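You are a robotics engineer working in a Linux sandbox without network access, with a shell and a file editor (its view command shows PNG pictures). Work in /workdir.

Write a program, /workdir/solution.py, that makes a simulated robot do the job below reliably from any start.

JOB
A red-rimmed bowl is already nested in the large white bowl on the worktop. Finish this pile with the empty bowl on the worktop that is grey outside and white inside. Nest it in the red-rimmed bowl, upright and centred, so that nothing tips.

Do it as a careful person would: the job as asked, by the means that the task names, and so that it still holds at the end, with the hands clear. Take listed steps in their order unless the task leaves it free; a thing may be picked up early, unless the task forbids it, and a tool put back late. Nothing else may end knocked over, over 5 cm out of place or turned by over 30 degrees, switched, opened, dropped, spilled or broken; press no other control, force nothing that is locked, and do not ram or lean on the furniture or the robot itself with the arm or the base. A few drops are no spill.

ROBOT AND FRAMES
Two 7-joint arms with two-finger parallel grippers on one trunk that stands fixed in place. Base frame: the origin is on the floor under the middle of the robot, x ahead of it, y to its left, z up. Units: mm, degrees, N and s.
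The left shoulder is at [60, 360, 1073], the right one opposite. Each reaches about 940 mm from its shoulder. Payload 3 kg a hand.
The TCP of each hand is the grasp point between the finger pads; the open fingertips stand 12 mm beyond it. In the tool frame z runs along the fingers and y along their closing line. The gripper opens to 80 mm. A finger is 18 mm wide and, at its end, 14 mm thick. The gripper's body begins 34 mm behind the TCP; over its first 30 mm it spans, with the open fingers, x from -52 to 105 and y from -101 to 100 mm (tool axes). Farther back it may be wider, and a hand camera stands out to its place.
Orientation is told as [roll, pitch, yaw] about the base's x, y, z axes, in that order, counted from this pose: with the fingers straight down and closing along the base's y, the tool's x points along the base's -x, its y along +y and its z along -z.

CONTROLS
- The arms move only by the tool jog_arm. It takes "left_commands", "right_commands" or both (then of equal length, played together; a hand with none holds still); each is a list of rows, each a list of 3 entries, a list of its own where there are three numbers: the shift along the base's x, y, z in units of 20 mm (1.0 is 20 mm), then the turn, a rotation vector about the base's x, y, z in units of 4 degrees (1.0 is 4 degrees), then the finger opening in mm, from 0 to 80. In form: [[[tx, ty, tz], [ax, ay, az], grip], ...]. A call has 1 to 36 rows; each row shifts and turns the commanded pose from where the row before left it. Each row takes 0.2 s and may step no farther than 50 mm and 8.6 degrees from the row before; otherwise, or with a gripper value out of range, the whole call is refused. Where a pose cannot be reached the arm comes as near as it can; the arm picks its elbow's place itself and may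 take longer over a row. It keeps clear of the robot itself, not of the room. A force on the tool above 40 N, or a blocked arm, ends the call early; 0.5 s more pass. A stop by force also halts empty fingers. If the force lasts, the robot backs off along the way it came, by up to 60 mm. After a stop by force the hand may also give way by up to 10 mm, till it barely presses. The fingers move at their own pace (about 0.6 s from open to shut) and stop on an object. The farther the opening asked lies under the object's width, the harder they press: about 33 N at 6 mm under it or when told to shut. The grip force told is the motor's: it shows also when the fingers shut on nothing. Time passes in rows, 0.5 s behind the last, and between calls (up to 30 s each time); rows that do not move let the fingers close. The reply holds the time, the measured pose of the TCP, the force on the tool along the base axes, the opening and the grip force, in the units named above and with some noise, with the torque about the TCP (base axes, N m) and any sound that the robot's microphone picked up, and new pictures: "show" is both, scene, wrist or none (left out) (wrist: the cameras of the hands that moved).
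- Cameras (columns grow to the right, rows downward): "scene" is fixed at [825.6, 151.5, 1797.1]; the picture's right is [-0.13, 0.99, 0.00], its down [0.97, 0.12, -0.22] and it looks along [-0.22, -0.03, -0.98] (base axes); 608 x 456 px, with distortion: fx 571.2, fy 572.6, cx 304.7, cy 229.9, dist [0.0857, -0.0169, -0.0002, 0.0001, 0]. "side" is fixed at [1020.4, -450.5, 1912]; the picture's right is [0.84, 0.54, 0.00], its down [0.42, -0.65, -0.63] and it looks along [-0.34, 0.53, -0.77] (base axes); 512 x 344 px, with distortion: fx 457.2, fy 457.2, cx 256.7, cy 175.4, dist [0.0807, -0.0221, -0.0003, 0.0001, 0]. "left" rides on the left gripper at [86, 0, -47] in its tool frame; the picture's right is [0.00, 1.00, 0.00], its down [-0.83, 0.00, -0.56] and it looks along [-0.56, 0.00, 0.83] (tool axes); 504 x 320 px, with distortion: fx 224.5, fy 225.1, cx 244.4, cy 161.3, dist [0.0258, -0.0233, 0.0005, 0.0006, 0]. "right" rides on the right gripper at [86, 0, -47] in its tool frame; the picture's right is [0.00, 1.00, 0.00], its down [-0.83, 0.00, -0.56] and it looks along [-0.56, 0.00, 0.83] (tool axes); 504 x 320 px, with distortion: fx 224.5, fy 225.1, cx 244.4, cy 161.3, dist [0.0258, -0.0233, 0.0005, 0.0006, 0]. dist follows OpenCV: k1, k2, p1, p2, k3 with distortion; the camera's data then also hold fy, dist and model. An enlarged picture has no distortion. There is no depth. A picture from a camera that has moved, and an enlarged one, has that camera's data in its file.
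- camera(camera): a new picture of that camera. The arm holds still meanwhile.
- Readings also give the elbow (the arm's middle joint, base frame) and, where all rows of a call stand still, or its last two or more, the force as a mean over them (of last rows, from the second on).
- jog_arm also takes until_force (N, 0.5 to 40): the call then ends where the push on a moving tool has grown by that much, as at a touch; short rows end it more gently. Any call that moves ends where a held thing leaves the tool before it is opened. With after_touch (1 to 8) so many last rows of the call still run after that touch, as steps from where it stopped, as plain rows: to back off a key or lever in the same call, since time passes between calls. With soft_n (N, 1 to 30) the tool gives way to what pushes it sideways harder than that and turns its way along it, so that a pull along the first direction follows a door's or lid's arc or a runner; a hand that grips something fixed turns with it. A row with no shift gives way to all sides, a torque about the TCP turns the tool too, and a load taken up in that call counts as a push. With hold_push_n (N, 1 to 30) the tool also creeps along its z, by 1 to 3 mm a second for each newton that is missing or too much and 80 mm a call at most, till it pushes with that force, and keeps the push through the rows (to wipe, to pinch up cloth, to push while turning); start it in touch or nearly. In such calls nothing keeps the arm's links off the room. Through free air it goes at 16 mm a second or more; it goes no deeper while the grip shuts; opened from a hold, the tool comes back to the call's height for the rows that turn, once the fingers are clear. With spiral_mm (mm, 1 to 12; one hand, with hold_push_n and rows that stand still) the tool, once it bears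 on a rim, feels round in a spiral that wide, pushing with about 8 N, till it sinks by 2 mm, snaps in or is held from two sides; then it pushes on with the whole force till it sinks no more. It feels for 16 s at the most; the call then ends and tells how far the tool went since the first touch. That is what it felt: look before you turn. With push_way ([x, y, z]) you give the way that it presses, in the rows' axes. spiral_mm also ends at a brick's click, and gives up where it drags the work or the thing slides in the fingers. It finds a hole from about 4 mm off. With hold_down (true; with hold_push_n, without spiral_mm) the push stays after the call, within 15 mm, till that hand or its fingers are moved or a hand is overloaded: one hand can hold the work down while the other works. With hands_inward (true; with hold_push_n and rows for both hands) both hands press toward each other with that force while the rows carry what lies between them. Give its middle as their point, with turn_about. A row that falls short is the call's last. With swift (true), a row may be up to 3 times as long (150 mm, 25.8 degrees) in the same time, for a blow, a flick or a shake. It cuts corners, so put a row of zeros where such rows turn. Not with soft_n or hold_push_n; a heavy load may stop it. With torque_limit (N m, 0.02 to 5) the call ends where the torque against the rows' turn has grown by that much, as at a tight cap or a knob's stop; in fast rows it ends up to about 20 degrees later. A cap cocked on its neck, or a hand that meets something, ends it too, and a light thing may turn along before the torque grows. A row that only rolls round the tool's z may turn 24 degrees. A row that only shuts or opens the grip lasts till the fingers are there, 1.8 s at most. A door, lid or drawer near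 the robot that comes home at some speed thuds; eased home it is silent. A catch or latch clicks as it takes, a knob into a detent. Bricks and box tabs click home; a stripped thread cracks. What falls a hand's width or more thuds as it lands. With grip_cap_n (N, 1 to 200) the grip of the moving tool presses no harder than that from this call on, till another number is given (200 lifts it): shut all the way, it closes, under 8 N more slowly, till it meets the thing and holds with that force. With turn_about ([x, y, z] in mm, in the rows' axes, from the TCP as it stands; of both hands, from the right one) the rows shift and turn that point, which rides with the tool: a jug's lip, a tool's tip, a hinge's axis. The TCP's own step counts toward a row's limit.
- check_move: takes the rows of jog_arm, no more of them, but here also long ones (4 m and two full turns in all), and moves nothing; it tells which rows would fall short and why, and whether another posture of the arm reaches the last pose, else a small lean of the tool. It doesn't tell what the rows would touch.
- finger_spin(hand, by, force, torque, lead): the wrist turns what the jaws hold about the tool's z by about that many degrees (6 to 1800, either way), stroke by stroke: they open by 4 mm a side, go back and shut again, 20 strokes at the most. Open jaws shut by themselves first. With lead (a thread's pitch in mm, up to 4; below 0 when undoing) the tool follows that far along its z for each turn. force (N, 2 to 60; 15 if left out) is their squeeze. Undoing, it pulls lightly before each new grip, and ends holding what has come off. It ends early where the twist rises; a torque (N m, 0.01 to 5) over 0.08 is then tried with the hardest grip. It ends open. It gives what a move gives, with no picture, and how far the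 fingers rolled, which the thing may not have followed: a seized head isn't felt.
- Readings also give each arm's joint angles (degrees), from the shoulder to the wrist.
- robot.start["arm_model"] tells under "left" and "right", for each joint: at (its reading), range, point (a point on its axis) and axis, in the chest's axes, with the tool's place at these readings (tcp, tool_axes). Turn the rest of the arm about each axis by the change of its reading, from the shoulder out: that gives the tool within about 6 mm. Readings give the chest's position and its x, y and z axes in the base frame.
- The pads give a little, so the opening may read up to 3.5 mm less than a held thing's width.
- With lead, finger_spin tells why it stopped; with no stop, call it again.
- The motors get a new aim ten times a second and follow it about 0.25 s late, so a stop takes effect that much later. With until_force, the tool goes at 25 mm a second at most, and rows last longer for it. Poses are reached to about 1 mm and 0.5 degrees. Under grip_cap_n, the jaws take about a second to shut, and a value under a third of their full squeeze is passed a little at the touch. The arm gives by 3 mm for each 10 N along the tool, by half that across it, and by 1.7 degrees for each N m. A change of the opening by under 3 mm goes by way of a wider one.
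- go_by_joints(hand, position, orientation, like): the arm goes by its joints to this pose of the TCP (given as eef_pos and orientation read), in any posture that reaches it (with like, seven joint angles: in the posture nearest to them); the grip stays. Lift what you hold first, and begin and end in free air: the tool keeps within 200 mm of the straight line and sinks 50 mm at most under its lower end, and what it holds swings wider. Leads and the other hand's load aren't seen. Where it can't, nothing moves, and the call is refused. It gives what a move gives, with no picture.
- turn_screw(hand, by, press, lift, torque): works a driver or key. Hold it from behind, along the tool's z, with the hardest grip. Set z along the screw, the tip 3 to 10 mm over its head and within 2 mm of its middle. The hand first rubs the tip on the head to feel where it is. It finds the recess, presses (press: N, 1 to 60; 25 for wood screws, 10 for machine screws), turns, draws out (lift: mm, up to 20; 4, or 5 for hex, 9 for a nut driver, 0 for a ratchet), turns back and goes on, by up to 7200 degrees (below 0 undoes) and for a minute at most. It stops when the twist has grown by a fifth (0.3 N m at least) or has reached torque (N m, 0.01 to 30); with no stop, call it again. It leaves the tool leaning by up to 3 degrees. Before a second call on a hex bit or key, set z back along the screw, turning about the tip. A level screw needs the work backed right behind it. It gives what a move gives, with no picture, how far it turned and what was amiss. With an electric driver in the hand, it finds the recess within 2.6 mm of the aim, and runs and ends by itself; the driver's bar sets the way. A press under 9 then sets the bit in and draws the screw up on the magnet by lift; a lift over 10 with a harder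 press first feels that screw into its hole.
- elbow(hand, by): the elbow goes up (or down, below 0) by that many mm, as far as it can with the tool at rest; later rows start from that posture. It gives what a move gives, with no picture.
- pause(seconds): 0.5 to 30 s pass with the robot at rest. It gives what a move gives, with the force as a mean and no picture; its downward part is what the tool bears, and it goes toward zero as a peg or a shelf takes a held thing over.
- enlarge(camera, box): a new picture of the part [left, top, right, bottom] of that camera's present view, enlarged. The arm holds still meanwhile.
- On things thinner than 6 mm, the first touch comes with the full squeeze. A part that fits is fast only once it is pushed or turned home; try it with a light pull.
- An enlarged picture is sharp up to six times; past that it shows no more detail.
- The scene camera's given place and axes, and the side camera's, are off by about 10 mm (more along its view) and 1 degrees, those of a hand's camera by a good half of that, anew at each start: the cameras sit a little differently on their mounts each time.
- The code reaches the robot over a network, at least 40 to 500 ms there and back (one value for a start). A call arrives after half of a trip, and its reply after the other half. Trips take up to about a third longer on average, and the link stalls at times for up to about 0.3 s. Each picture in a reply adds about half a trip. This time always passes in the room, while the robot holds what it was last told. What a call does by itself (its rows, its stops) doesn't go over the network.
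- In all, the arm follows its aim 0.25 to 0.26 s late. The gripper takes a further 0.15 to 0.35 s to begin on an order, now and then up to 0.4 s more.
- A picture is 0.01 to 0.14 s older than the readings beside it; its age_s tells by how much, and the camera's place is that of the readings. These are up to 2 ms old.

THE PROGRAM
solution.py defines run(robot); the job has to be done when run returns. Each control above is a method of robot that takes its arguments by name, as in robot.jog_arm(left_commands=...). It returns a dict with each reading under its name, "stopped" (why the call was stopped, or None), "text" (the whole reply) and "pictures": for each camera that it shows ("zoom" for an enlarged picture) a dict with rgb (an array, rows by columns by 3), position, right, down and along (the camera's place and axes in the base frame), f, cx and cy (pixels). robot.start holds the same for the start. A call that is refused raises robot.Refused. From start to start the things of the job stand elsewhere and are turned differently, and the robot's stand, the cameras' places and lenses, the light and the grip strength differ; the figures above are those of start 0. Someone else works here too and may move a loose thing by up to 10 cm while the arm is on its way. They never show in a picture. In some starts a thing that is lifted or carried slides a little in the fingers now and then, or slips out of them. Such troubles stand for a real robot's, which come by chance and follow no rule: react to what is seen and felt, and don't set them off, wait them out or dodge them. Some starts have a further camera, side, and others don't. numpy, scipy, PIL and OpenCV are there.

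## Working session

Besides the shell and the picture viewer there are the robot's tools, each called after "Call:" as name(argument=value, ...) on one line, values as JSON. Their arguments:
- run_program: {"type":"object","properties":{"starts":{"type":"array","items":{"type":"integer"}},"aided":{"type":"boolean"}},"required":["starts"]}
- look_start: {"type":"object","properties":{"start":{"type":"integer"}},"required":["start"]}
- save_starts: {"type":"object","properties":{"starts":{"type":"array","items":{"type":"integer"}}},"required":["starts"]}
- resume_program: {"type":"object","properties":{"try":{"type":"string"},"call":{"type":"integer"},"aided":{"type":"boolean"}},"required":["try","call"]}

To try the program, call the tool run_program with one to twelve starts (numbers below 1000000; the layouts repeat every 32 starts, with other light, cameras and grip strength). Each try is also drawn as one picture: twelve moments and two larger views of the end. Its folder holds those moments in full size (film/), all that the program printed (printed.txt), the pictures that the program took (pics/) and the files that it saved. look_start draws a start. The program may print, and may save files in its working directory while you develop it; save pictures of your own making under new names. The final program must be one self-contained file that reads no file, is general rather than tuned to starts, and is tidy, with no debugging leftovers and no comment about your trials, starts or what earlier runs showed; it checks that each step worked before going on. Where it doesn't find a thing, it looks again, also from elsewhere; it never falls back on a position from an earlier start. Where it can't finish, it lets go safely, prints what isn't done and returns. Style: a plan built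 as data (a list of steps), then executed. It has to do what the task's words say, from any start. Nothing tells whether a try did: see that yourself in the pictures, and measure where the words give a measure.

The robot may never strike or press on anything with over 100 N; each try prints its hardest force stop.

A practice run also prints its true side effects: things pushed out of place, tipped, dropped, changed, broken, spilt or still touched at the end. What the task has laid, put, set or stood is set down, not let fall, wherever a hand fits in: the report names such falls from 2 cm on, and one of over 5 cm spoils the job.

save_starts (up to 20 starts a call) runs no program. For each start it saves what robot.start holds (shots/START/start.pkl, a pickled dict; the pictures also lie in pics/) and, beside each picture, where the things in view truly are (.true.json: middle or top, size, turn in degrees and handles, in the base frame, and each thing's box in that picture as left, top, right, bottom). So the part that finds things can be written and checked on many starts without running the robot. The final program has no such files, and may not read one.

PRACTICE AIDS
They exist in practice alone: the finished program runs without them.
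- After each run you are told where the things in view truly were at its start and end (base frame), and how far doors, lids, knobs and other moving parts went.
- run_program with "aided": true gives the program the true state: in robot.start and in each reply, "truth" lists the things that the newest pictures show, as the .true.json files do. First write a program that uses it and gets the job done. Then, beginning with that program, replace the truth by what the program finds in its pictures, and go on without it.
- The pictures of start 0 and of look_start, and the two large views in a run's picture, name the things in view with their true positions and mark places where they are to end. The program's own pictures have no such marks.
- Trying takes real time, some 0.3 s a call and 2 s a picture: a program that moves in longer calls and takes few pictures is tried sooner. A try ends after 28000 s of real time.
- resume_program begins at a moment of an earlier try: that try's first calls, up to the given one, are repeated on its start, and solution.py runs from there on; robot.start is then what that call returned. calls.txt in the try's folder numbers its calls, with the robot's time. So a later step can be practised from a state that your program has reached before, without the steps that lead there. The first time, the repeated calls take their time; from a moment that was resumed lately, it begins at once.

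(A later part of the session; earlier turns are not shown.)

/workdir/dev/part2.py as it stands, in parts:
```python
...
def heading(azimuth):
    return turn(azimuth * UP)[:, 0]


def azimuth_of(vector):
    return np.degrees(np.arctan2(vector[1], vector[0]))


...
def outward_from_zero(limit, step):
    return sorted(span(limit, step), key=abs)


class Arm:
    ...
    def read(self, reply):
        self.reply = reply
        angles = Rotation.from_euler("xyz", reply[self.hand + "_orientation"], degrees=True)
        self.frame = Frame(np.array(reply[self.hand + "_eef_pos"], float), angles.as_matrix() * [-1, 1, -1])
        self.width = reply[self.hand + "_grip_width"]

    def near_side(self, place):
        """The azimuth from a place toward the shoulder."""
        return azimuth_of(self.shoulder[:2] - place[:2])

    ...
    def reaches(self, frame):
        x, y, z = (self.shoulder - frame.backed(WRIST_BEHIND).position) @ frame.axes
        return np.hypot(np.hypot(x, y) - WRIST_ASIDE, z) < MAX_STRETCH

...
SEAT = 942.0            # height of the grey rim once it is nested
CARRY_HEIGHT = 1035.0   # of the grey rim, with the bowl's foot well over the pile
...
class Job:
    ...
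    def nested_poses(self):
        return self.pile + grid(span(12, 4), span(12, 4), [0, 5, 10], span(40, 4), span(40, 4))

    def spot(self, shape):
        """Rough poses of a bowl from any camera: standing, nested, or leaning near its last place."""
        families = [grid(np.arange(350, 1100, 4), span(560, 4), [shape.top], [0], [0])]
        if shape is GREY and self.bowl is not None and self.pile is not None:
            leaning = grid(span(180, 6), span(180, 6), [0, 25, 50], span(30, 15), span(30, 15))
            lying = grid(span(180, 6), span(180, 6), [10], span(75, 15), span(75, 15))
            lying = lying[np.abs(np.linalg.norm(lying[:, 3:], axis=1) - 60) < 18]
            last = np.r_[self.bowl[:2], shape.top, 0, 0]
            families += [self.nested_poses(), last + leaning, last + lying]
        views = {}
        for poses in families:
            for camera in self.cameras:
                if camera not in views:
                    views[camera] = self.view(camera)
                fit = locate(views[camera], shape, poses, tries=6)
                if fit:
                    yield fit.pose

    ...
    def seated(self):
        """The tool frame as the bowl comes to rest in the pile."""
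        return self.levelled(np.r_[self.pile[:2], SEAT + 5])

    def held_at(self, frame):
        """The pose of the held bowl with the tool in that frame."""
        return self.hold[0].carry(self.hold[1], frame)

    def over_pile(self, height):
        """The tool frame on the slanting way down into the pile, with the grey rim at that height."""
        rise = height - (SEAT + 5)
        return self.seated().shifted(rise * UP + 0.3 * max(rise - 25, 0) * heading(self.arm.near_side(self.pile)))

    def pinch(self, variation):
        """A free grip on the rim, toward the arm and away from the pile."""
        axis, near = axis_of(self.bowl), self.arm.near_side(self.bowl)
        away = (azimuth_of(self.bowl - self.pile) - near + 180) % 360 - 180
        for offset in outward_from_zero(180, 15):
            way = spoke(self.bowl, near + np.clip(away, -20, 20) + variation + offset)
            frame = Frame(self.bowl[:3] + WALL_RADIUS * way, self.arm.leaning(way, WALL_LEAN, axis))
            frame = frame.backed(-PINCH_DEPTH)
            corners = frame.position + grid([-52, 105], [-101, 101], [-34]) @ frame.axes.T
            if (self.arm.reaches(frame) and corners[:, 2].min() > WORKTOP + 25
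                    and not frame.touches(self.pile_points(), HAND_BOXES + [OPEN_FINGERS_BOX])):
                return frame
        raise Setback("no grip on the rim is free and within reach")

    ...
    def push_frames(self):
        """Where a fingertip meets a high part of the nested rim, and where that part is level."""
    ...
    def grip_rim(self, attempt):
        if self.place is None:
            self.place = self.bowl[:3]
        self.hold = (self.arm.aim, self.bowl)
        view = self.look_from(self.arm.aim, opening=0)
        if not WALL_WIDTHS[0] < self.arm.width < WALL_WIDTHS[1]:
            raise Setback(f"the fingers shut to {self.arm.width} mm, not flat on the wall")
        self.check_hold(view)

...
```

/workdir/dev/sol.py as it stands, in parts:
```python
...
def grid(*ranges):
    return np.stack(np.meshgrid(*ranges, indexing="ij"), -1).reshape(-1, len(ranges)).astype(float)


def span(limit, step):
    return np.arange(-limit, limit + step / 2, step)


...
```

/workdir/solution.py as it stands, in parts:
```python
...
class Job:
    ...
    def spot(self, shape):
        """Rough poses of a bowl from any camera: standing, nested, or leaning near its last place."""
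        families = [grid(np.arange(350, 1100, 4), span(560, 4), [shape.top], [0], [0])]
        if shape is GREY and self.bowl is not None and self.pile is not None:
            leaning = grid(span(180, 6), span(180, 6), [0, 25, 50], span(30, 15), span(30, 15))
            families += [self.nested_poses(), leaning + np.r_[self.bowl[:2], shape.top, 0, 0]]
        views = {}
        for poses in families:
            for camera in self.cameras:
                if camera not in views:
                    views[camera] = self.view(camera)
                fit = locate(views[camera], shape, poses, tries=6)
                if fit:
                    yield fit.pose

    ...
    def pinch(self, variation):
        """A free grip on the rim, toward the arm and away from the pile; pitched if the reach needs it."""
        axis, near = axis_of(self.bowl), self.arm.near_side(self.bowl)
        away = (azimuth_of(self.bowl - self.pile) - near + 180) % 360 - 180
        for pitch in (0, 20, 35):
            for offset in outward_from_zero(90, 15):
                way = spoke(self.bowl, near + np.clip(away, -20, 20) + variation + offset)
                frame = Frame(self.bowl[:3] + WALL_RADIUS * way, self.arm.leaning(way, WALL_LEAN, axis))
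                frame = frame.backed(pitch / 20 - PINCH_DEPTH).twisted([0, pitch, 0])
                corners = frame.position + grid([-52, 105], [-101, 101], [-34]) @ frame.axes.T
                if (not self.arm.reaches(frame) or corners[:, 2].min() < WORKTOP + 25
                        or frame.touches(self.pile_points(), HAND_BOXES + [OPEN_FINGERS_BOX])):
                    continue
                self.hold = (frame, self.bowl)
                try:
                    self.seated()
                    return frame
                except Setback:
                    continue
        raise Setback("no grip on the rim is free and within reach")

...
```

View /workdir/dev/a.png

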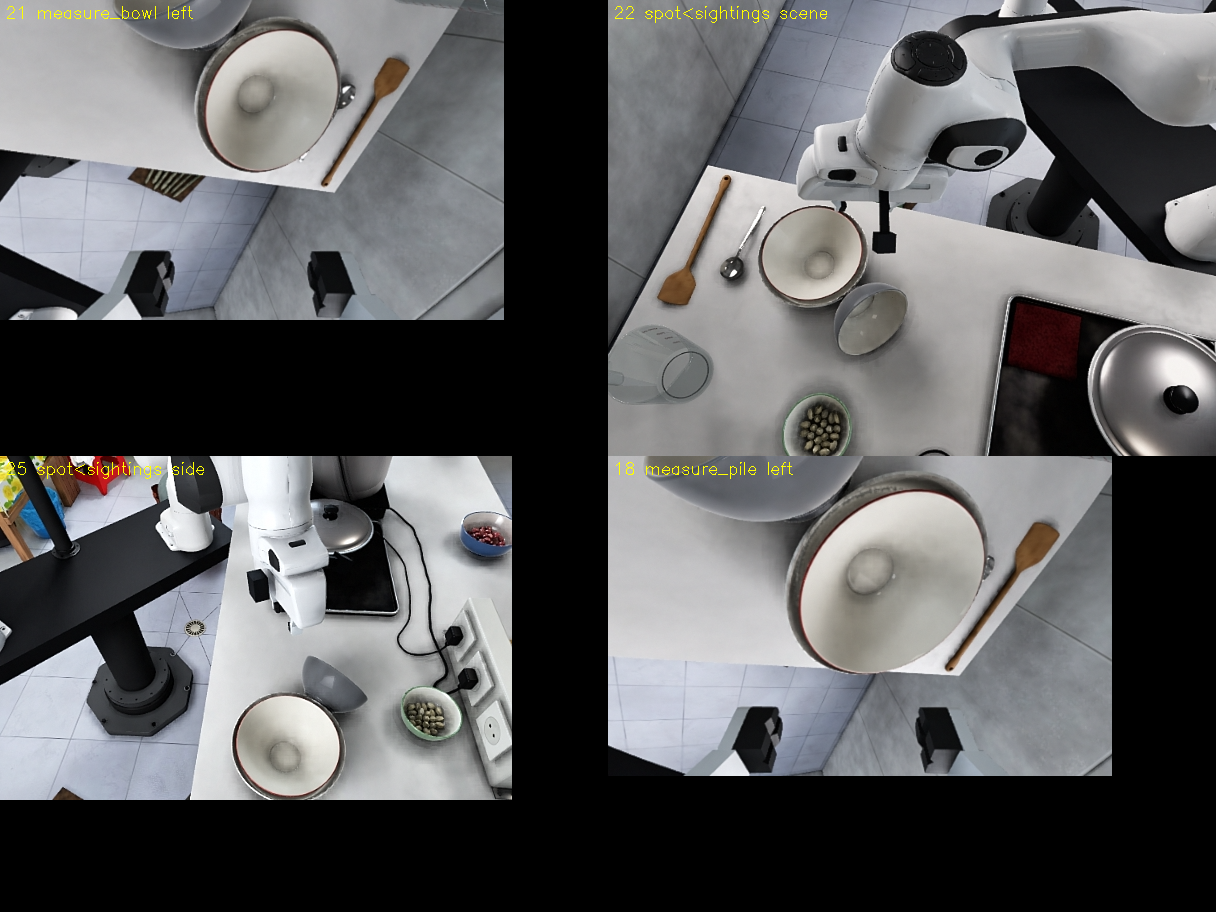

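```bash
cd /workdir && python - <<'E'
p='dev/part2.py'; s=open(p).read()
def rep(a,b):
    global s
    assert s.count(a)==1,(s.count(a),a); s=s.replace(a,b)
rep('''            lying = grid(span(180, 6), span(180, 6), [10], span(75, 15), span(75, 15))
            lying = lying[np.abs(np.linalg.norm(lying[:, 3:], axis=1) - 60) < 18]
            last = np.r_[self.bowl[:2], shape.top, 0, 0]
            families += [self.nested_poses(), last + leaning, last + lying]
''','''            families += [self.nested_poses(), leaning + np.r_[self.bowl[:2], shape.top, 0, 0]]
''')
rep('outward_from_zero(180, 15)','outward_from_zero(90, 15)')
rep('''        self.hold = (self.arm.aim, self.bowl)
''','''        self.hold = (self.arm.aim, self.bowl)
        self.seated()  # fails where this grip can't reach into the pile
''')
open(p,'w').write(s)
E
cat dev/part1.py dev/part2.py > dev/sol.py
cat > dev/t15.py <<'E'
import sys,pickle
sys.path.insert(0,'dev')
from sol import *
np.set_printoptions(precision=1,suppress=True)
class R: start=pickle.load(open('shots/4/start.pkl','rb'))
j=Job(R)
for d in range(912,1000,8):
    j.pile=np.r_[j.arm.shoulder[:2]+d*heading(-23)[:2],942,0,0]; j.bowl=np.r_[j.pile[:2]+[-170,160],918,0,0]
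    try:
        f=j.pinch(0); j.hold=(f,j.bowl); s=j.seated()
        print(d,j.held_at(s)-j.pile,'spin',round((azimuth_of(s.position-j.pile[:3])-j.arm.near_side(j.pile)+180)%360-180),j.arm.reaches(j.over_pile(CARRY_HEIGHT)),j.arm.reaches(j.over_pile(SEAT+32)),end=' ')
    except Setback as e: print(d,e,end=' ')
    out=[]
    for az in (0,90,180,270):
        j.bowl=np.r_[j.pile[:3],10*heading(az-23)[:2]]; out.append(j.push_frames() is not None)
    print(out)
E
python dev/t15.py; python dev/mkfault.py 8=reach:695 9=reach:672 4=reach:682 0=drop:170 2=drop:100 3=drop:145
```

```text
912 [-0.  0.  5. -0. -0.] spin 0 True True [True, True, False, True]
920 [-0.  0.  5. -0.  0.] spin 0 True True [True, True, False, True]
928 [-0.  0.  5. -0.  0.] spin 0 True True [True, True, False, True]
936 [-0.2  0.1  7.5 -1.8  0.8] spin 0 True False [True, True, False, True]
944 [-0.7  0.3 12.4 -5.5  2.3] spin 0 True True [True, True, False, True]
952 [-1.1  0.5 14.9 -7.4  3.1] spin 0 True True [True, True, False, True]
960 [ -2.2   0.9  19.7 -11.    4.7] spin 0 True True [True, True, False, True]
968 the hand can't set the bowl down there as it is held [True, True, False, True]
976 the hand can't set the bowl down there as it is held [True, True, False, True]
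984 the hand can't set the bowl down there as it is held [True, True, False, True]
992 the hand can't set the bowl down there as it is held [False, False, False, False]
```

Call:
run_program(starts=[8,9,4,0,2,3], aided=true)

```text
start 8: the program ran to its end; ended at 76 s after 26 calls; force stops 0; side effects: none; picture: runs/010_start8/film.png
truly, at the start (base frame, mm): cereal bowl middle [699.0, 81.0, 884.0], turned -132.0 degrees; noodle bowl top [905.0, -14.0, 865.0], turned -45.0 degrees; domed steel lid middle [520.0, 523.0, 963.0], turned -45.0 degrees; dark red dishcloth middle [600.0, 343.0, 860.0], its own corners [[512.0, 346.0, 857.0], [599.0, 257.0, 857.0], [605.0, 259.0, 863.0], [515.0, 346.0, 863.0]], 52% lying open; shallow steel pan middle [520.0, 523.0, 896.0], turned -45.0 degrees; dark steel tray middle [582.0, 485.0, 858.0], turned -45.0 degrees; chopper cord middle [565.0, 606.0, 955.0]
truly, at the end (base frame, mm): cereal bowl middle [901.0, -11.0, 908.0], turned -125.0 degrees; noodle bowl top [901.0, -11.0, 865.0], turned -45.0 degrees; domed steel lid middle [520.0, 523.0, 963.0], turned -45.0 degrees; chopper cord middle [565.0, 606.0, 955.0]; shallow steel pan middle [520.0, 523.0, 896.0], turned -45.0 degrees; dark red dishcloth middle [600.0, 343.0, 860.0], its own corners [[512.0, 346.0, 857.0], [599.0, 257.0, 857.0], [605.0, 259.0, 863.0], [515.0, 346.0, 863.0]], 52% lying open; cooker power key middle [310.0, 542.0, 910.0], slid to -0.0 (shut 0.0, open 2.0); dark steel tray middle [582.0, 485.0, 858.0], turned -45.0 degrees
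truly, parts that move: top right drawer unit drawer slides from 0 (shut) to 495 (open) mm: 0 at the start, 0 to 0 on the way, 0 at the end; second right drawer unit drawer slides from 0 (shut) to 495 (open) mm: 0 at the start, 0 to 0 on the way, 0 at the end; cooker power key slides from 0 (shut) to 2 (open) mm: -0 at the start, -0 to -0 on the way, -0 at the end
FAULT ['reach', '695']
Nested: the grey bowl leans by 0.1 degrees and is 0.8 mm off the middle.

start 9: the program ran to its end; ended at 93 s after 32 calls; force stops 0; side effects: none; picture: runs/010_start9/film.png
truly, at the start (base frame, mm): cereal bowl middle [736.0, 145.0, 884.0], turned 26.0 degrees; noodle bowl top [905.0, -14.0, 865.0], turned -45.0 degrees; domed steel lid middle [520.0, 523.0, 963.0], turned -45.0 degrees; dark red dishcloth middle [600.0, 343.0, 860.0], its own corners [[512.0, 346.0, 857.0], [599.0, 256.0, 857.0], [605.0, 258.0, 863.0], [515.0, 345.0, 863.0]], 52% lying open; shallow steel pan middle [520.0, 523.0, 896.0], turned -45.0 degrees; noodle bowl middle [905.0, -14.0, 899.0], turned -45.0 degrees
truly, at the end (base frame, mm): cereal bowl middle [736.0, 145.0, 884.0], turned 26.0 degrees; noodle bowl top [905.0, -14.0, 865.0], turned -45.0 degrees; domed steel lid middle [520.0, 523.0, 963.0], turned -45.0 degrees; chopper cord middle [566.0, 606.0, 955.0]; shallow steel pan middle [520.0, 523.0, 896.0], turned -45.0 degrees; dark red dishcloth middle [600.0, 343.0, 860.0], its own corners [[512.0, 346.0, 857.0], [599.0, 256.0, 857.0], [605.0, 258.0, 863.0], [515.0, 345.0, 863.0]], 52% lying open; cooker power key middle [311.0, 542.0, 910.0], slid to -0.0 (shut 0.0, open 2.0); dark steel tray middle [583.0, 485.0, 858.0], turned -45.0 degrees
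truly, parts that move: top right drawer unit drawer slides from 0 (shut) to 495 (open) mm: 0 at the start, 0 to 0 on the way, 0 at the end; cooker power key slides from 0 (shut) to 2 (open) mm: -0 at the start, -0 to -0 on the way, -0 at the end
FAULT ['reach', '672']
Setback at 'grip the rim': the hand can't set the bowl down there as it is held
Setback at 'grip the rim': the hand can't set the bowl down there as it is held
Setback at 'grip the rim': the hand can't set the bowl down there as it is held
Setback at 'grip the rim': the hand can't set the bowl down there as it is held
Setback at 'grip the rim': the hand can't set the bowl down there as it is held
Not done: grip the rim, lift the bowl, carry it to the pile, lower it into the pile, let go, level the bowl, withdraw

start 4: the program ran to its end; ended at 65 s after 20 calls; force stops 0; side effects: none; picture: runs/010_start4/film.png
truly, at the start (base frame, mm): cereal bowl middle [824.0, 280.0, 884.0], turned 131.0 degrees; noodle bowl top [905.0, -14.0, 865.0], turned -45.0 degrees; domed steel lid middle [520.0, 523.0, 963.0], turned -45.0 degrees; dark red dishcloth middle [600.0, 343.0, 860.0], its own corners [[512.0, 346.0, 857.0], [599.0, 256.0, 857.0], [605.0, 258.0, 863.0], [515.0, 345.0, 863.0]], 52% lying open; shallow steel pan middle [520.0, 523.0, 896.0], turned -45.0 degrees; chopper cord middle [566.0, 606.0, 955.0]; cooker power key middle [311.0, 542.0, 910.0], slid to -0.0 (shut 0.0, open 2.0); dark steel tray middle [583.0, 485.0, 858.0], turned -45.0 degrees
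truly, at the end (base frame, mm): cereal bowl middle [901.0, -10.0, 909.0], turned 134.0 degrees; noodle bowl top [903.0, -13.0, 865.0], turned -45.0 degrees; domed steel lid middle [520.0, 523.0, 963.0], turned -45.0 degrees; chopper cord middle [566.0, 606.0, 955.0]; shallow steel pan middle [520.0, 523.0, 896.0], turned -45.0 degrees; dark red dishcloth middle [600.0, 343.0, 860.0], its own corners [[512.0, 346.0, 857.0], [599.0, 256.0, 857.0], [605.0, 258.0, 863.0], [515.0, 345.0, 863.0]], 52% lying open; cooker power key middle [311.0, 542.0, 910.0], slid to -0.0 (shut 0.0, open 2.0); dark steel tray middle [583.0, 485.0, 858.0], turned -45.0 degrees
truly, parts that move: cooker power key slides from 0 (shut) to 2 (open) mm: -0 at the start, -0 to -0 on the way, -0 at the end; top right drawer unit drawer slides from 0 (shut) to 495 (open) mm: 0 at the start, 0 to 0 on the way, 0 at the end; second right drawer unit drawer slides from 0 (shut) to 495 (open) mm: 0 at the start, 0 to 0 on the way, 0 at the end
FAULT ['reach', '682']
Nested: the grey bowl leans by 2.3 degrees and is 2.2 mm off the middle.

start 0: the program ran to its end; ended at 186 s after 54 calls; force stops 0; side effects: none; picture: runs/010_start0/film.png
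truly, at the start (base frame, mm): cereal bowl middle [724.0, 321.0, 884.0], turned 93.0 degrees; noodle bowl top [834.0, 57.0, 865.0], turned -45.0 degrees; dark red dishcloth middle [530.0, 414.0, 860.0], its own corners [[441.0, 416.0, 857.0], [528.0, 327.0, 857.0], [534.0, 329.0, 863.0], [444.0, 416.0, 863.0]], 52% lying open; domed steel lid middle [449.0, 594.0, 963.0], turned -45.0 degrees; dark steel tray middle [512.0, 556.0, 858.0], turned -45.0 degrees; chopper cord middle [495.0, 677.0, 955.0]; shallow steel pan middle [449.0, 594.0, 896.0], turned -45.0 degrees; chopper plug middle [906.0, 511.0, 928.0], turned -45.0 degrees
truly, at the end (base frame, mm): cereal bowl middle [833.0, 57.0, 909.0], turned -160.0 degrees; noodle bowl top [831.0, 58.0, 865.0], turned -45.0 degrees; domed steel lid middle [449.0, 594.0, 963.0], turned -45.0 degrees; dark red dishcloth middle [530.0, 414.0, 860.0], its own corners [[441.0, 416.0, 857.0], [528.0, 327.0, 857.0], [534.0, 329.0, 863.0], [444.0, 416.0, 863.0]], 52% lying open; shallow steel pan middle [449.0, 594.0, 896.0], turned -45.0 degrees; chopper cord middle [495.0, 677.0, 955.0]; dark steel tray middle [512.0, 556.0, 858.0], turned -45.0 degrees
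truly, parts that move: top right drawer unit drawer slides from 0 (shut) to 495 (open) mm: 0 at the start, 0 to 0 on the way, 0 at the end; cooker power key slides from 0 (shut) to 2 (open) mm: -0 at the start, -0 to -0 on the way, -0 at the end; second right drawer unit drawer slides from 0 (shut) to 495 (open) mm: 0 at the start, 0 to 0 on the way, 0 at the end
FAULT ['drop', '170']
Setback at 'carry it to the pile': the bowl has slipped out of the fingers
Setback at 'lift the bowl': stopped in row 10 (left hand): the held thing left the tool; the commanded pose is now the measured one
Setback at 'lift the bowl': stopped in row 9 (left hand): the held thing left the tool; the commanded pose is now the measured one
Nested: the grey bowl leans by 2.4 degrees and is 1.2 mm off the middle.

start 2: the program ran to its end; ended at 488 s after 139 calls; force stops 0; side effects: none; picture: runs/010_start2/film.png
truly, at the start (base frame, mm): cereal bowl middle [701.0, 268.0, 884.0], turned -142.0 degrees; noodle bowl top [870.0, 22.0, 865.0], turned -45.0 degrees; dark red dishcloth middle [565.0, 379.0, 860.0], its own corners [[476.0, 381.0, 857.0], [564.0, 292.0, 857.0], [569.0, 294.0, 863.0], [480.0, 381.0, 863.0]], 52% lying open; domed steel lid middle [485.0, 559.0, 963.0], turned -45.0 degrees; shallow steel pan middle [485.0, 559.0, 896.0], turned -45.0 degrees; dark steel tray middle [547.0, 521.0, 858.0], turned -45.0 degrees; chopper cord middle [530.0, 642.0, 955.0]
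truly, at the end (base frame, mm): cereal bowl middle [656.0, 334.0, 896.0], turned -159.0 degrees; noodle bowl top [871.0, 19.0, 865.0], turned -45.0 degrees; domed steel lid middle [485.0, 559.0, 963.0], turned -45.0 degrees; dark red dishcloth middle [551.0, 389.0, 860.0], its own corners [[466.0, 380.0, 857.0], [563.0, 303.0, 857.0], [568.0, 306.0, 863.0], [467.0, 379.0, 863.0]], 54% lying open; chopper cord middle [530.0, 642.0, 955.0]; shallow steel pan middle [485.0, 559.0, 896.0], turned -45.0 degrees; dark steel tray middle [547.0, 521.0, 858.0], turned -45.0 degrees
truly, parts that move: top right drawer unit drawer slides from 0 (shut) to 495 (open) mm: 0 at the start, 0 to 0 on the way, 0 at the end; cooker power key slides from 0 (shut) to 2 (open) mm: -0 at the start, -0 to -0 on the way, -0 at the end; cooker more key slides from 0 (shut) to 2 (open) mm: -0 at the start, -0 to -0 on the way, -0 at the end; cooker less key slides from 0 (shut) to 2 (open) mm: -0 at the start, -0 to -0 on the way, -0 at the end; second right drawer unit drawer slides from 0 (shut) to 495 (open) mm: 0 at the start, 0 to 0 on the way, 0 at the end
FAULT ['drop', '100']
Setback at 'carry it to the pile': the bowl has slipped out of the fingers
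Setback at 'reach round the rim': no grip on the rim is free and within reach
Setback at 'carry it to the pile': the pile isn't under the bowl
Setback at 'lift the bowl': stopped in row 10 (left hand): the held thing left the tool; the commanded pose is now the measured one
Setback at 'measure the bowl': the grey bowl is nowhere to be seen
Setback at 'measure the bowl': the grey bowl is nowhere to be seen
Not done: measure the bowl, reach round the rim, grip the rim, lift the bowl, carry it to the pile, lower it into the pile, let go, level the bowl, withdraw

start 3: the program ran to its end; ended at 103 s after 35 calls; force stops 0; side effects: none; picture: runs/010_start3/film.png
truly, at the start (base frame, mm): cereal bowl middle [688.0, 151.0, 884.0], turned -27.0 degrees; noodle bowl top [870.0, 22.0, 865.0], turned -45.0 degrees; dark red dishcloth middle [565.0, 379.0, 860.0], its own corners [[476.0, 381.0, 857.0], [564.0, 292.0, 857.0], [569.0, 294.0, 863.0], [480.0, 381.0, 863.0]], 52% lying open; noodle bowl middle [870.0, 22.0, 899.0], turned -45.0 degrees; large white bowl middle [870.0, 22.0, 893.0], turned -45.0 degrees; domed steel lid middle [485.0, 559.0, 963.0], turned -45.0 degrees
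truly, at the end (base frame, mm): cereal bowl middle [867.0, 25.0, 909.0], turned 70.0 degrees; noodle bowl top [867.0, 22.0, 865.0], turned -46.0 degrees; domed steel lid middle [485.0, 559.0, 963.0], turned -45.0 degrees; dark red dishcloth middle [565.0, 379.0, 860.0], its own corners [[476.0, 381.0, 857.0], [564.0, 292.0, 857.0], [569.0, 294.0, 863.0], [480.0, 381.0, 863.0]], 52% lying open; chopper cord middle [530.0, 642.0, 955.0]; shallow steel pan middle [485.0, 559.0, 896.0], turned -45.0 degrees; dark steel tray middle [547.0, 521.0, 858.0], turned -45.0 degrees
truly, parts that move: top right drawer unit drawer slides from 0 (shut) to 495 (open) mm: 0 at the start, 0 to 0 on the way, 0 at the end; second right drawer unit drawer slides from 0 (shut) to 495 (open) mm: 0 at the start, 0 to 0 on the way, 0 at the end
FAULT ['drop', '145']
Setback at 'carry it to the pile': the bowl has slipped out of the fingers
Nested: the grey bowl leans by 2.3 degrees and is 2.0 mm off the middle.
```

```bash
cd /workdir && grep -v "None$" runs/010_start2/log.txt | grep -v "camera {" | cut -c1-230 | sed -n 14,110p
```

```text
9 reach_round_rim t30 [638.2 301.6 912.7] [  18.1    0.1 -118.2] F [ 0.1  0.0 -0.0] w 56.0  | [701.0, 268.0, 884.0] 0 [870.0, 22.0, 865.0] 0
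      see grey 49 [699.5 267.6 918.1  -0.0  -0.1] 0.90 48/56 11/11
10 grip_rim t32 [638.1 301.3 912.9] [  18.1    0.1 -118.3] F [-0.2 -0.6  0.1] w 3.6  | [702.0, 270.0, 885.0] 1 [870.0, 22.0, 865.0] 0
      see grey 1 [700.7 269.8 918.7  -0.1   0.8] 0.94 51/56 15/15
11 lift_bowl t34 [637.3 302.2 925.6] [  17.7    0.0 -118.2] F [ 0.4 -0.3 -3.6] w 3.6  | [701.0, 271.0, 896.0] 1 [870.0, 22.0, 865.0] 0
12 lift_bowl t37 [ 637.8  299.5 1030.5] [  18.1   -0.1 -118.1] F [ 0.2  0.1 -3.2] w 2.9  | [702.0, 267.0, 995.0] 2 [870.0, 22.0, 865.0] 0
      see grey 1 [ 701.8  267.2 1030.0    0.7    1.3] 0.98 69/71 19/19
13 pre<act t41 [ 744.2  127.9 1034.1] [  18.4    1.4 -110.1] F [ 0.5 -0.1 -3.2] w 2.9  | [813.0, 105.0, 1000.0] 0 [870.0, 22.0, 865.0] 0
14 pre<act t43 [ 744.9  127.6 1035.1] [  18.4    1.4 -110.1] F [ 0.1  0.1 -0.6] w 8.2  | [790.0, 144.0, 898.0] 46 [871.0, 19.0, 865.0] 0
15 pre<act t45 [ 744.9  127.6 1035.2] [  18.4    1.4 -110.1] F [-0.0  0.1 -0.0] w 0.0  | [790.0, 144.0, 898.0] 46 [871.0, 19.0, 865.0] 0
16 carry_to_pile<act t47 [ 785.3   56.5 1034.6] [  18.1    1.4 -114.0] F [0.2 0.1 0.2] w 0.0  | [790.0, 144.0, 898.0] 46 [871.0, 19.0, 865.0] 0
      see red- 52828 [877.7   4.4 938.9  -0.9   0.9] 0.79 84/98 28/40
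18 measure_pile t50 [ 796.1   68.7 1064.3] [  18.3    0.0 -113.5] F [-0.1  0.2  0.1] w 55.9  | [790.0, 144.0, 898.0] 46 [871.0, 19.0, 865.0] 0
      see red- 59049 [870.1  17.8 947.2   0.9   0.1] 0.84 91/120 39/40
19 measure_pile t55 [ 788.7   81.1 1066.0] [  0.3 -18.1 -22.9] F [-0.2  0.1 -0.3] w 55.9  | [790.0, 144.0, 898.0] 46 [871.0, 19.0, 865.0] 0
      see red- 7056 [869.7  20.3 947.2   0.0   0.3] 0.96 113/120 40/40
20 measure_pile t60 [ 788.0   84.1 1064.7] [  18.2    0.0 -112.5] F [0.0 0.3 0.2] w 55.9  | [790.0, 144.0, 898.0] 46 [871.0, 19.0, 865.0] 0
      see red- 7056 [870.1  17.8 947.3   0.9   0.0] 0.83 92/120 37/40
      mount [-2.8 -2.6  3.6  0.2  0.3  0.2] [870.0  18.3 942.0   0.0   0.0]
21 measure_bowl t62 [ 770.0   92.3 1156.4] [  18.2    0.0 -112.5] F [0.3 0.2 0.0] w 55.9  | [790.0, 144.0, 898.0] 46 [871.0, 19.0, 865.0] 0
26 sightings<measure_bowl t84 [ 401.2  386.4 1220.8] [ 18.1  -0.3 -89.9] F [-0.2 -0.2  0.1] w 55.9  | [790.0, 144.0, 898.0] 46 [871.0, 19.0, 865.0] 0
      see grey 279075 [784.0 149.3 913.8 -25.1  38.8] 0.97 115/120 15/15
31 measure_bowl t99 [ 695.9  203.6 1040.4] [  18.3    0.2 -105.9] F [ 0.2  0.2 -0.1] w 55.9  | [790.0, 144.0, 898.0] 46 [871.0, 19.0, 865.0] 0
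      see grey 18259 [774.3 164.8 921.1 -25.9  40.4] 0.97 115/120 40/40
32 measure_bowl t102 [ 685.6  217.1 1044.0] [  18.3    0.2 -105.4] F [-0.4  0.0 -0.3] w 55.9  | [790.0, 144.0, 898.0] 46 [871.0, 19.0, 865.0] 0
      see grey 18259 [774.5 164.4 921.6 -24.9  40.2] 0.98 116/120 40/40
33 reach_round_rim t106 [698.1 135.7 983.1] [ -5.6 -42.3 -25.2] F [-0.2  0.0  0.2] w 55.9  | [790.0, 144.0, 898.0] 46 [871.0, 19.0, 865.0] 0
      see grey 441 [776.8 163.7 921.7 -24.9  38.3] 0.99 118/120 32/32
34 reach_round_rim t111 [736.5 110.7 938.2] [ -4.0 -41.1 -25.4] F [0.1 0.1 0.0] w 55.9  | [790.0, 144.0, 898.0] 46 [871.0, 19.0, 865.0] 0
      see grey 49 [776.4 163.8 922.2 -24.7  38.4] 0.91 49/56 12/12
35 grip_rim t114 [736.7 110.9 938.3] [ -4.5 -40.9 -25.0] F [-0.2  0.1 -0.2] w 4.6  | [791.0, 146.0, 900.0] 45 [871.0, 19.0, 865.0] 0
      see grey 1 [778.2 165.4 924.4 -24.2  37.4] 0.94 49/53 7/7
36 lift_bowl t117 [727.7 123.1 949.8] [ -4.3 -41.0 -25.2] F [ 0.6  0.0 -2.7] w 4.7  | [776.0, 159.0, 897.0] 36 [871.0, 19.0, 865.0] 0
37 lift_bowl t120 [ 729.4  122.9 1047.6] [ -4.1 -41.1 -25.3] F [ 0.0  0.1 -3.3] w 4.6  | [777.0, 159.0, 996.0] 36 [871.0, 19.0, 865.0] 0
      see grey 3465 [ 769.3  177.4 1023.6  -14.1   32.9] 0.83 68/82 0/0
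38 carry_to_pile<act t125 [ 788.4   54.5 1032.6] [  19.2  -11.7 -117.7] F [-0.2  0.0 -3.2] w 4.6  | [855.0, 26.0, 999.0] 0 [871.0, 19.0, 865.0] 0
      see grey 1 [ 853.4   24.0 1032.9    0.1    0.4] 0.83 69/83 0/0
      see grey 3465 [ 850.9   28.7 1044.2   -1.8    7.5] 0.92 46/50 0/0
      see red- 12321 [870.0  17.8 942.1  -0.0   0.1] 0.95 38/38 37/40
39 carry_to_pile<act t128 [ 790.6   52.0 1027.6] [  14.5   -6.0 -116.5] F [-0.5  0.2 -3.3] w 4.6  | [856.0, 29.0, 989.0] 8 [871.0, 19.0, 865.0] 0
      see grey 3465 [ 854.8   26.0 1023.6    1.8   -7.3] 0.80 66/82 0/0
      see red- 12321 [870.3  18.2 942.0   0.0   0.0] 1.00 35/35 22/22
40 carry_to_pile<act t131 [ 790.0   53.8 1031.2] [  19.5  -11.5 -117.8] F [ 0.2  0.2 -3.2] w 4.6  | [857.0, 26.0, 998.0] 0 [871.0, 19.0, 865.0] 0
      see grey 1 [ 854.7   23.6 1032.2   -0.3    0.3] 0.81 67/83 0/0
      see grey 3465 [ 851.8   27.6 1043.3   -2.0    7.6] 0.88 45/51 0/0
      see red- 12321 [869.8  17.9 942.1  -0.0   0.1] 0.94 40/41 37/40
41 carry_to_pile<act t135 [ 791.2   52.4 1027.0] [  14.2   -5.4 -115.9] F [ 0.1  0.2 -3.1] w 4.6  | [857.0, 30.0, 988.0] 8 [871.0, 19.0, 865.0] 0
      see grey 3465 [ 856.4   23.4 1021.6    1.7   -7.4] 0.83 69/83 0/0
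      see red- 12321 [870.2  18.1 942.2   0.0   0.0] 0.98 37/37 23/24
42 free_hand t138 [ 791.1   52.4 1039.8] [  14.2   -5.4 -115.9] F [ 0.1  0.0 -3.5] w 4.6  | [857.0, 30.0, 1001.0] 8 [871.0, 19.0, 865.0] 0
43 free_hand t142 [ 630.1  278.5 1034.7] [  19.1  -11.2 -100.5] F [-0.1  0.2 -3.5] w 4.6  | [702.0, 271.0, 1001.0] 1 [871.0, 19.0, 865.0] 0
44 free_hand t145 [629.8 278.3 941.1] [  19.1  -11.2 -100.6] F [ 0.2 -0.3 -3.6] w 4.6  | [701.0, 271.0, 907.0] 1 [871.0, 19.0, 865.0] 0
45 free_hand t149 [630.6 277.8 917.8] [  19.3  -11.3 -100.6] F [ 0.4  0.1 -2.7] w 4.6  the force on the tool cha | [703.0, 271.0, 884.0] 0 [871.0, 19.0, 865.0] 0
46 free_hand t151 [630.6 277.7 917.7] [  19.3  -11.3 -100.6] F [-0.1  0.2 -0.4] w 39.4  | [703.0, 271.0, 884.0] 0 [871.0, 19.0, 865.0] 0
47 rise<free_hand t154 [618.6 287.2 954.8] [  19.3  -11.3 -100.6] F [-1.2 -0.2  0.6] w 39.4  | [703.0, 271.0, 884.0] 0 [871.0, 19.0, 865.0] 0
48 rise<free_hand t155 [ 618.0  288.5 1034.5] [  19.2  -11.3 -100.5] F [ 0.0  0.7 -0.3] w 39.4  | [703.0, 271.0, 884.0] 0 [871.0, 19.0, 865.0] 0
      see red- 52828 [878.1   4.5 938.9   0.4   0.9] 1.00 98/98 40/40
50 measure_pile t160 [ 796.4   66.4 1065.2] [  17.8    0.1 -113.4] F [-0.3 -0.3 -0.0] w 55.5  | [703.0, 271.0, 884.0] 0 [871.0, 19.0, 865.0] 0
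      see red- 59049 [870.2  17.9 947.0   0.9   0.1] 0.84 91/120 39/40
51 measure_pile t165 [ 787.9   79.7 1066.3] [  0.0 -17.8 -23.0] F [-0.1  0.3 -0.0] w 55.5  | [703.0, 271.0, 884.0] 0 [871.0, 19.0, 865.0] 0
      see red- 7056 [869.7  20.1 947.4   0.0   0.3] 0.96 113/120 40/40
52 measure_pile t169 [ 786.0   82.1 1065.3] [  18.0    0.1 -112.6] F [ 0.1 -0.2  0.1] w 55.5  | [703.0, 271.0, 884.0] 0 [871.0, 19.0, 865.0] 0
      see red- 7056 [870.2  17.8 946.9   0.9  -0.1] 0.84 93/120 38/40
      mount [-3.0 -2.4  3.6  0.2  0.4  0.2] [870.4  18.3 942.0   0.0   0.0]
53 measure_bowl t172 [ 772.8   87.2 1143.9] [  18.1    0.1 -113.1] F [-0.1 -0.1  0.2] w 55.5  | [703.0, 271.0, 884.0] 0 [871.0, 19.0, 865.0] 0
      see grey 52828 [710.1 255.3 908.0  -0.4   0.1] 0.81 93/120 35/40
55 measure_bowl t178 [ 614.2  297.5 1041.3] [ 17.9  -0.1 -99.3] F [-0.1  0.2 -0.1] w 55.5  | [703.0, 271.0, 884.0] 0 [871.0, 19.0, 865.0] 0
      see grey 17161 [702.1 269.8 917.9  -0.6  -0.0] 0.97 117/120 39/40
56 reach_round_rim t181 [640.3 337.8 970.1] [  18.1    0.6 -138.1] F [-0.4  0.1 -0.4] w 55.5  | [703.0, 271.0, 884.0] 0 [871.0, 19.0, 865.0] 0
      see grey 441 [701.6 270.3 918.3  -0.5   0.0] 0.96 115/120 30/31
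57 reach_round_rim t185 [653.0 323.9 914.0] [  17.8    0.2 -138.1] F [ 0.0  0.1 -0.4] w 55.5  | [703.0, 271.0, 884.0] 0 [871.0, 19.0, 865.0] 0
      see grey 49 [701.3 270.3 918.3  -0.2   0.3] 0.95 55/59 13/13
58 grip_rim t188 [653.0 323.6 914.4] [  17.8    0.3 -138.1] F [ 0.2 -0.8  0.7] w 4.2  | [702.0, 272.0, 884.0] 0 [871.0, 19.0, 865.0] 0
      see grey 1 [701.0 271.5 918.5  -0.7   0.6] 0.95 54/58 15/15
59 lift_bowl t190 [653.0 324.4 925.5] [  17.6    0.1 -138.0] F [ 0.0  0.5 -3.8] w 4.2  | [702.0, 273.0, 895.0] 0 [871.0, 19.0, 865.0] 0
60 lift_bowl t193 [ 651.5  319.6 1030.0] [  18.1    0.2 -138.0] F [-0.2  0.1  0.3] w 0.1  the held thing left the t | [656.0, 334.0, 896.0] 26 [871.0, 19.0, 865.0] 0
61 measure_bowl t196 [ 604.7  310.2 1042.7] [ 18.2   0.0 -97.8] F [-0.3 -0.3 -0.2] w 56.0  | [656.0, 334.0, 896.0] 26 [871.0, 19.0, 865.0] 0
      see grey 279075 [675.9 305.6 925.5  17.4 -16.8] 0.92 103/120 40/40
66 measure_bowl t210 [ 578.0  339.2 1048.6] [ 17.9   0.0 -95.1] F [-0.2  0.1  0.1] w 56.0  | [656.0, 334.0, 896.0] 26 [871.0, 19.0, 865.0] 0
      see grey 279075 [653.0 328.4 934.5  18.4 -18.2] 0.90 97/112 26/27
67 measure_bowl t220 [ 555.0  359.3 1057.6] [ 18.0   0.0 -93.2] F [ 0.1 -0.2 -0.1] w 56.0  | [656.0, 334.0, 896.0] 26 [871.0, 19.0, 865.0] 0
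68 sightings<measure_bowl t224 [ 401.1  385.3 1222.4] [ 18.0   0.1 -90.2] F [-0.0 -0.1  0.1] w 56.0  | [656.0, 334.0, 896.0] 26 [871.0, 19.0, 865.0] 0
      see grey 279075 [675.6 305.9 924.2  17.3 -16.8] 1.00 120/120 40/40
73 measure_bowl t239 [ 577.2  338.8 1048.8] [ 18.2  -0.1 -94.9] F [ 0.1 -0.2  0.1] w 56.0  | [656.0, 334.0, 896.0] 26 [871.0, 19.0, 865.0] 0
      see grey 279075 [653.1 328.6 935.0  18.4 -18.2] 0.92 98/112 27/27
74 measure_bowl t250 [ 554.0  358.6 1058.2] [ 18.2  -0.1 -93.1] F [-0.1  0.3  0.1] w 56.0  | [656.0, 334.0, 896.0] 26 [871.0, 19.0, 865.0] 0
75 sightings<measure_bowl t253 [ 512.8  203.4 1223.2] [  18.1    0.0 -112.1] F [-0.2 -0.1  0.1] w 56.0  | [656.0, 334.0, 896.0] 26 [871.0, 19.0, 865.0] 0
      see grey 279075 [675.7 305.8 924.7  17.3 -16.9] 1.00 120/120 40/40
80 measure_bowl t266 [ 578.2  339.8 1049.1] [ 17.9  -0.2 -94.9] F [-0.2  0.1  0.2] w 56.0  | [656.0, 334.0, 896.0] 26 [871.0, 19.0, 865.0] 0
      see grey 279075 [653.5 329.1 936.0  18.4 -18.2] 0.91 97/112 27/27
81 measure_bowl t275 [ 555.1  360.2 1060.8] [ 18.0  -0.2 -93.2] F [-0.1  0.1 -0.1] w 56.0  | [656.0, 334.0, 896.0] 26 [871.0, 19.0, 865.0] 0
82 sightings<measure_bowl t280 [ 715.3   89.8 1222.3] [  17.9    0.0 -114.6] F [ 0.1 -0.1 -0.2] w 56.0  | [656.0, 334.0, 896.0] 26 [871.0, 19.0, 865.0] 0
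      see grey 52828 [675.3 306.4 924.1  14.8 -13.0] 0.85 113/120 29/40
84 measure_bowl t284 [ 577.4  340.2 1047.1] [ 17.9   0.0 -95.2] F [-0.0  0.1 -0.0] w 56.0  | [656.0, 334.0, 896.0] 26 [871.0, 19.0, 865.0] 0
      see grey 279075 [675.6 305.9 924.3  17.2 -16.4] 0.92 112/120 36/40
88 measure_bowl t295 [ 577.4  340.1 1047.2] [ 17.9   0.0 -95.2] F [-0.1 -0.2  0.0] w 56.0  | [656.0, 334.0, 896.0] 26 [871.0, 19.0, 865.0] 0
      see grey 279075 [653.0 328.4 934.4  18.4 -18.2] 0.89 96/112 26/27
```

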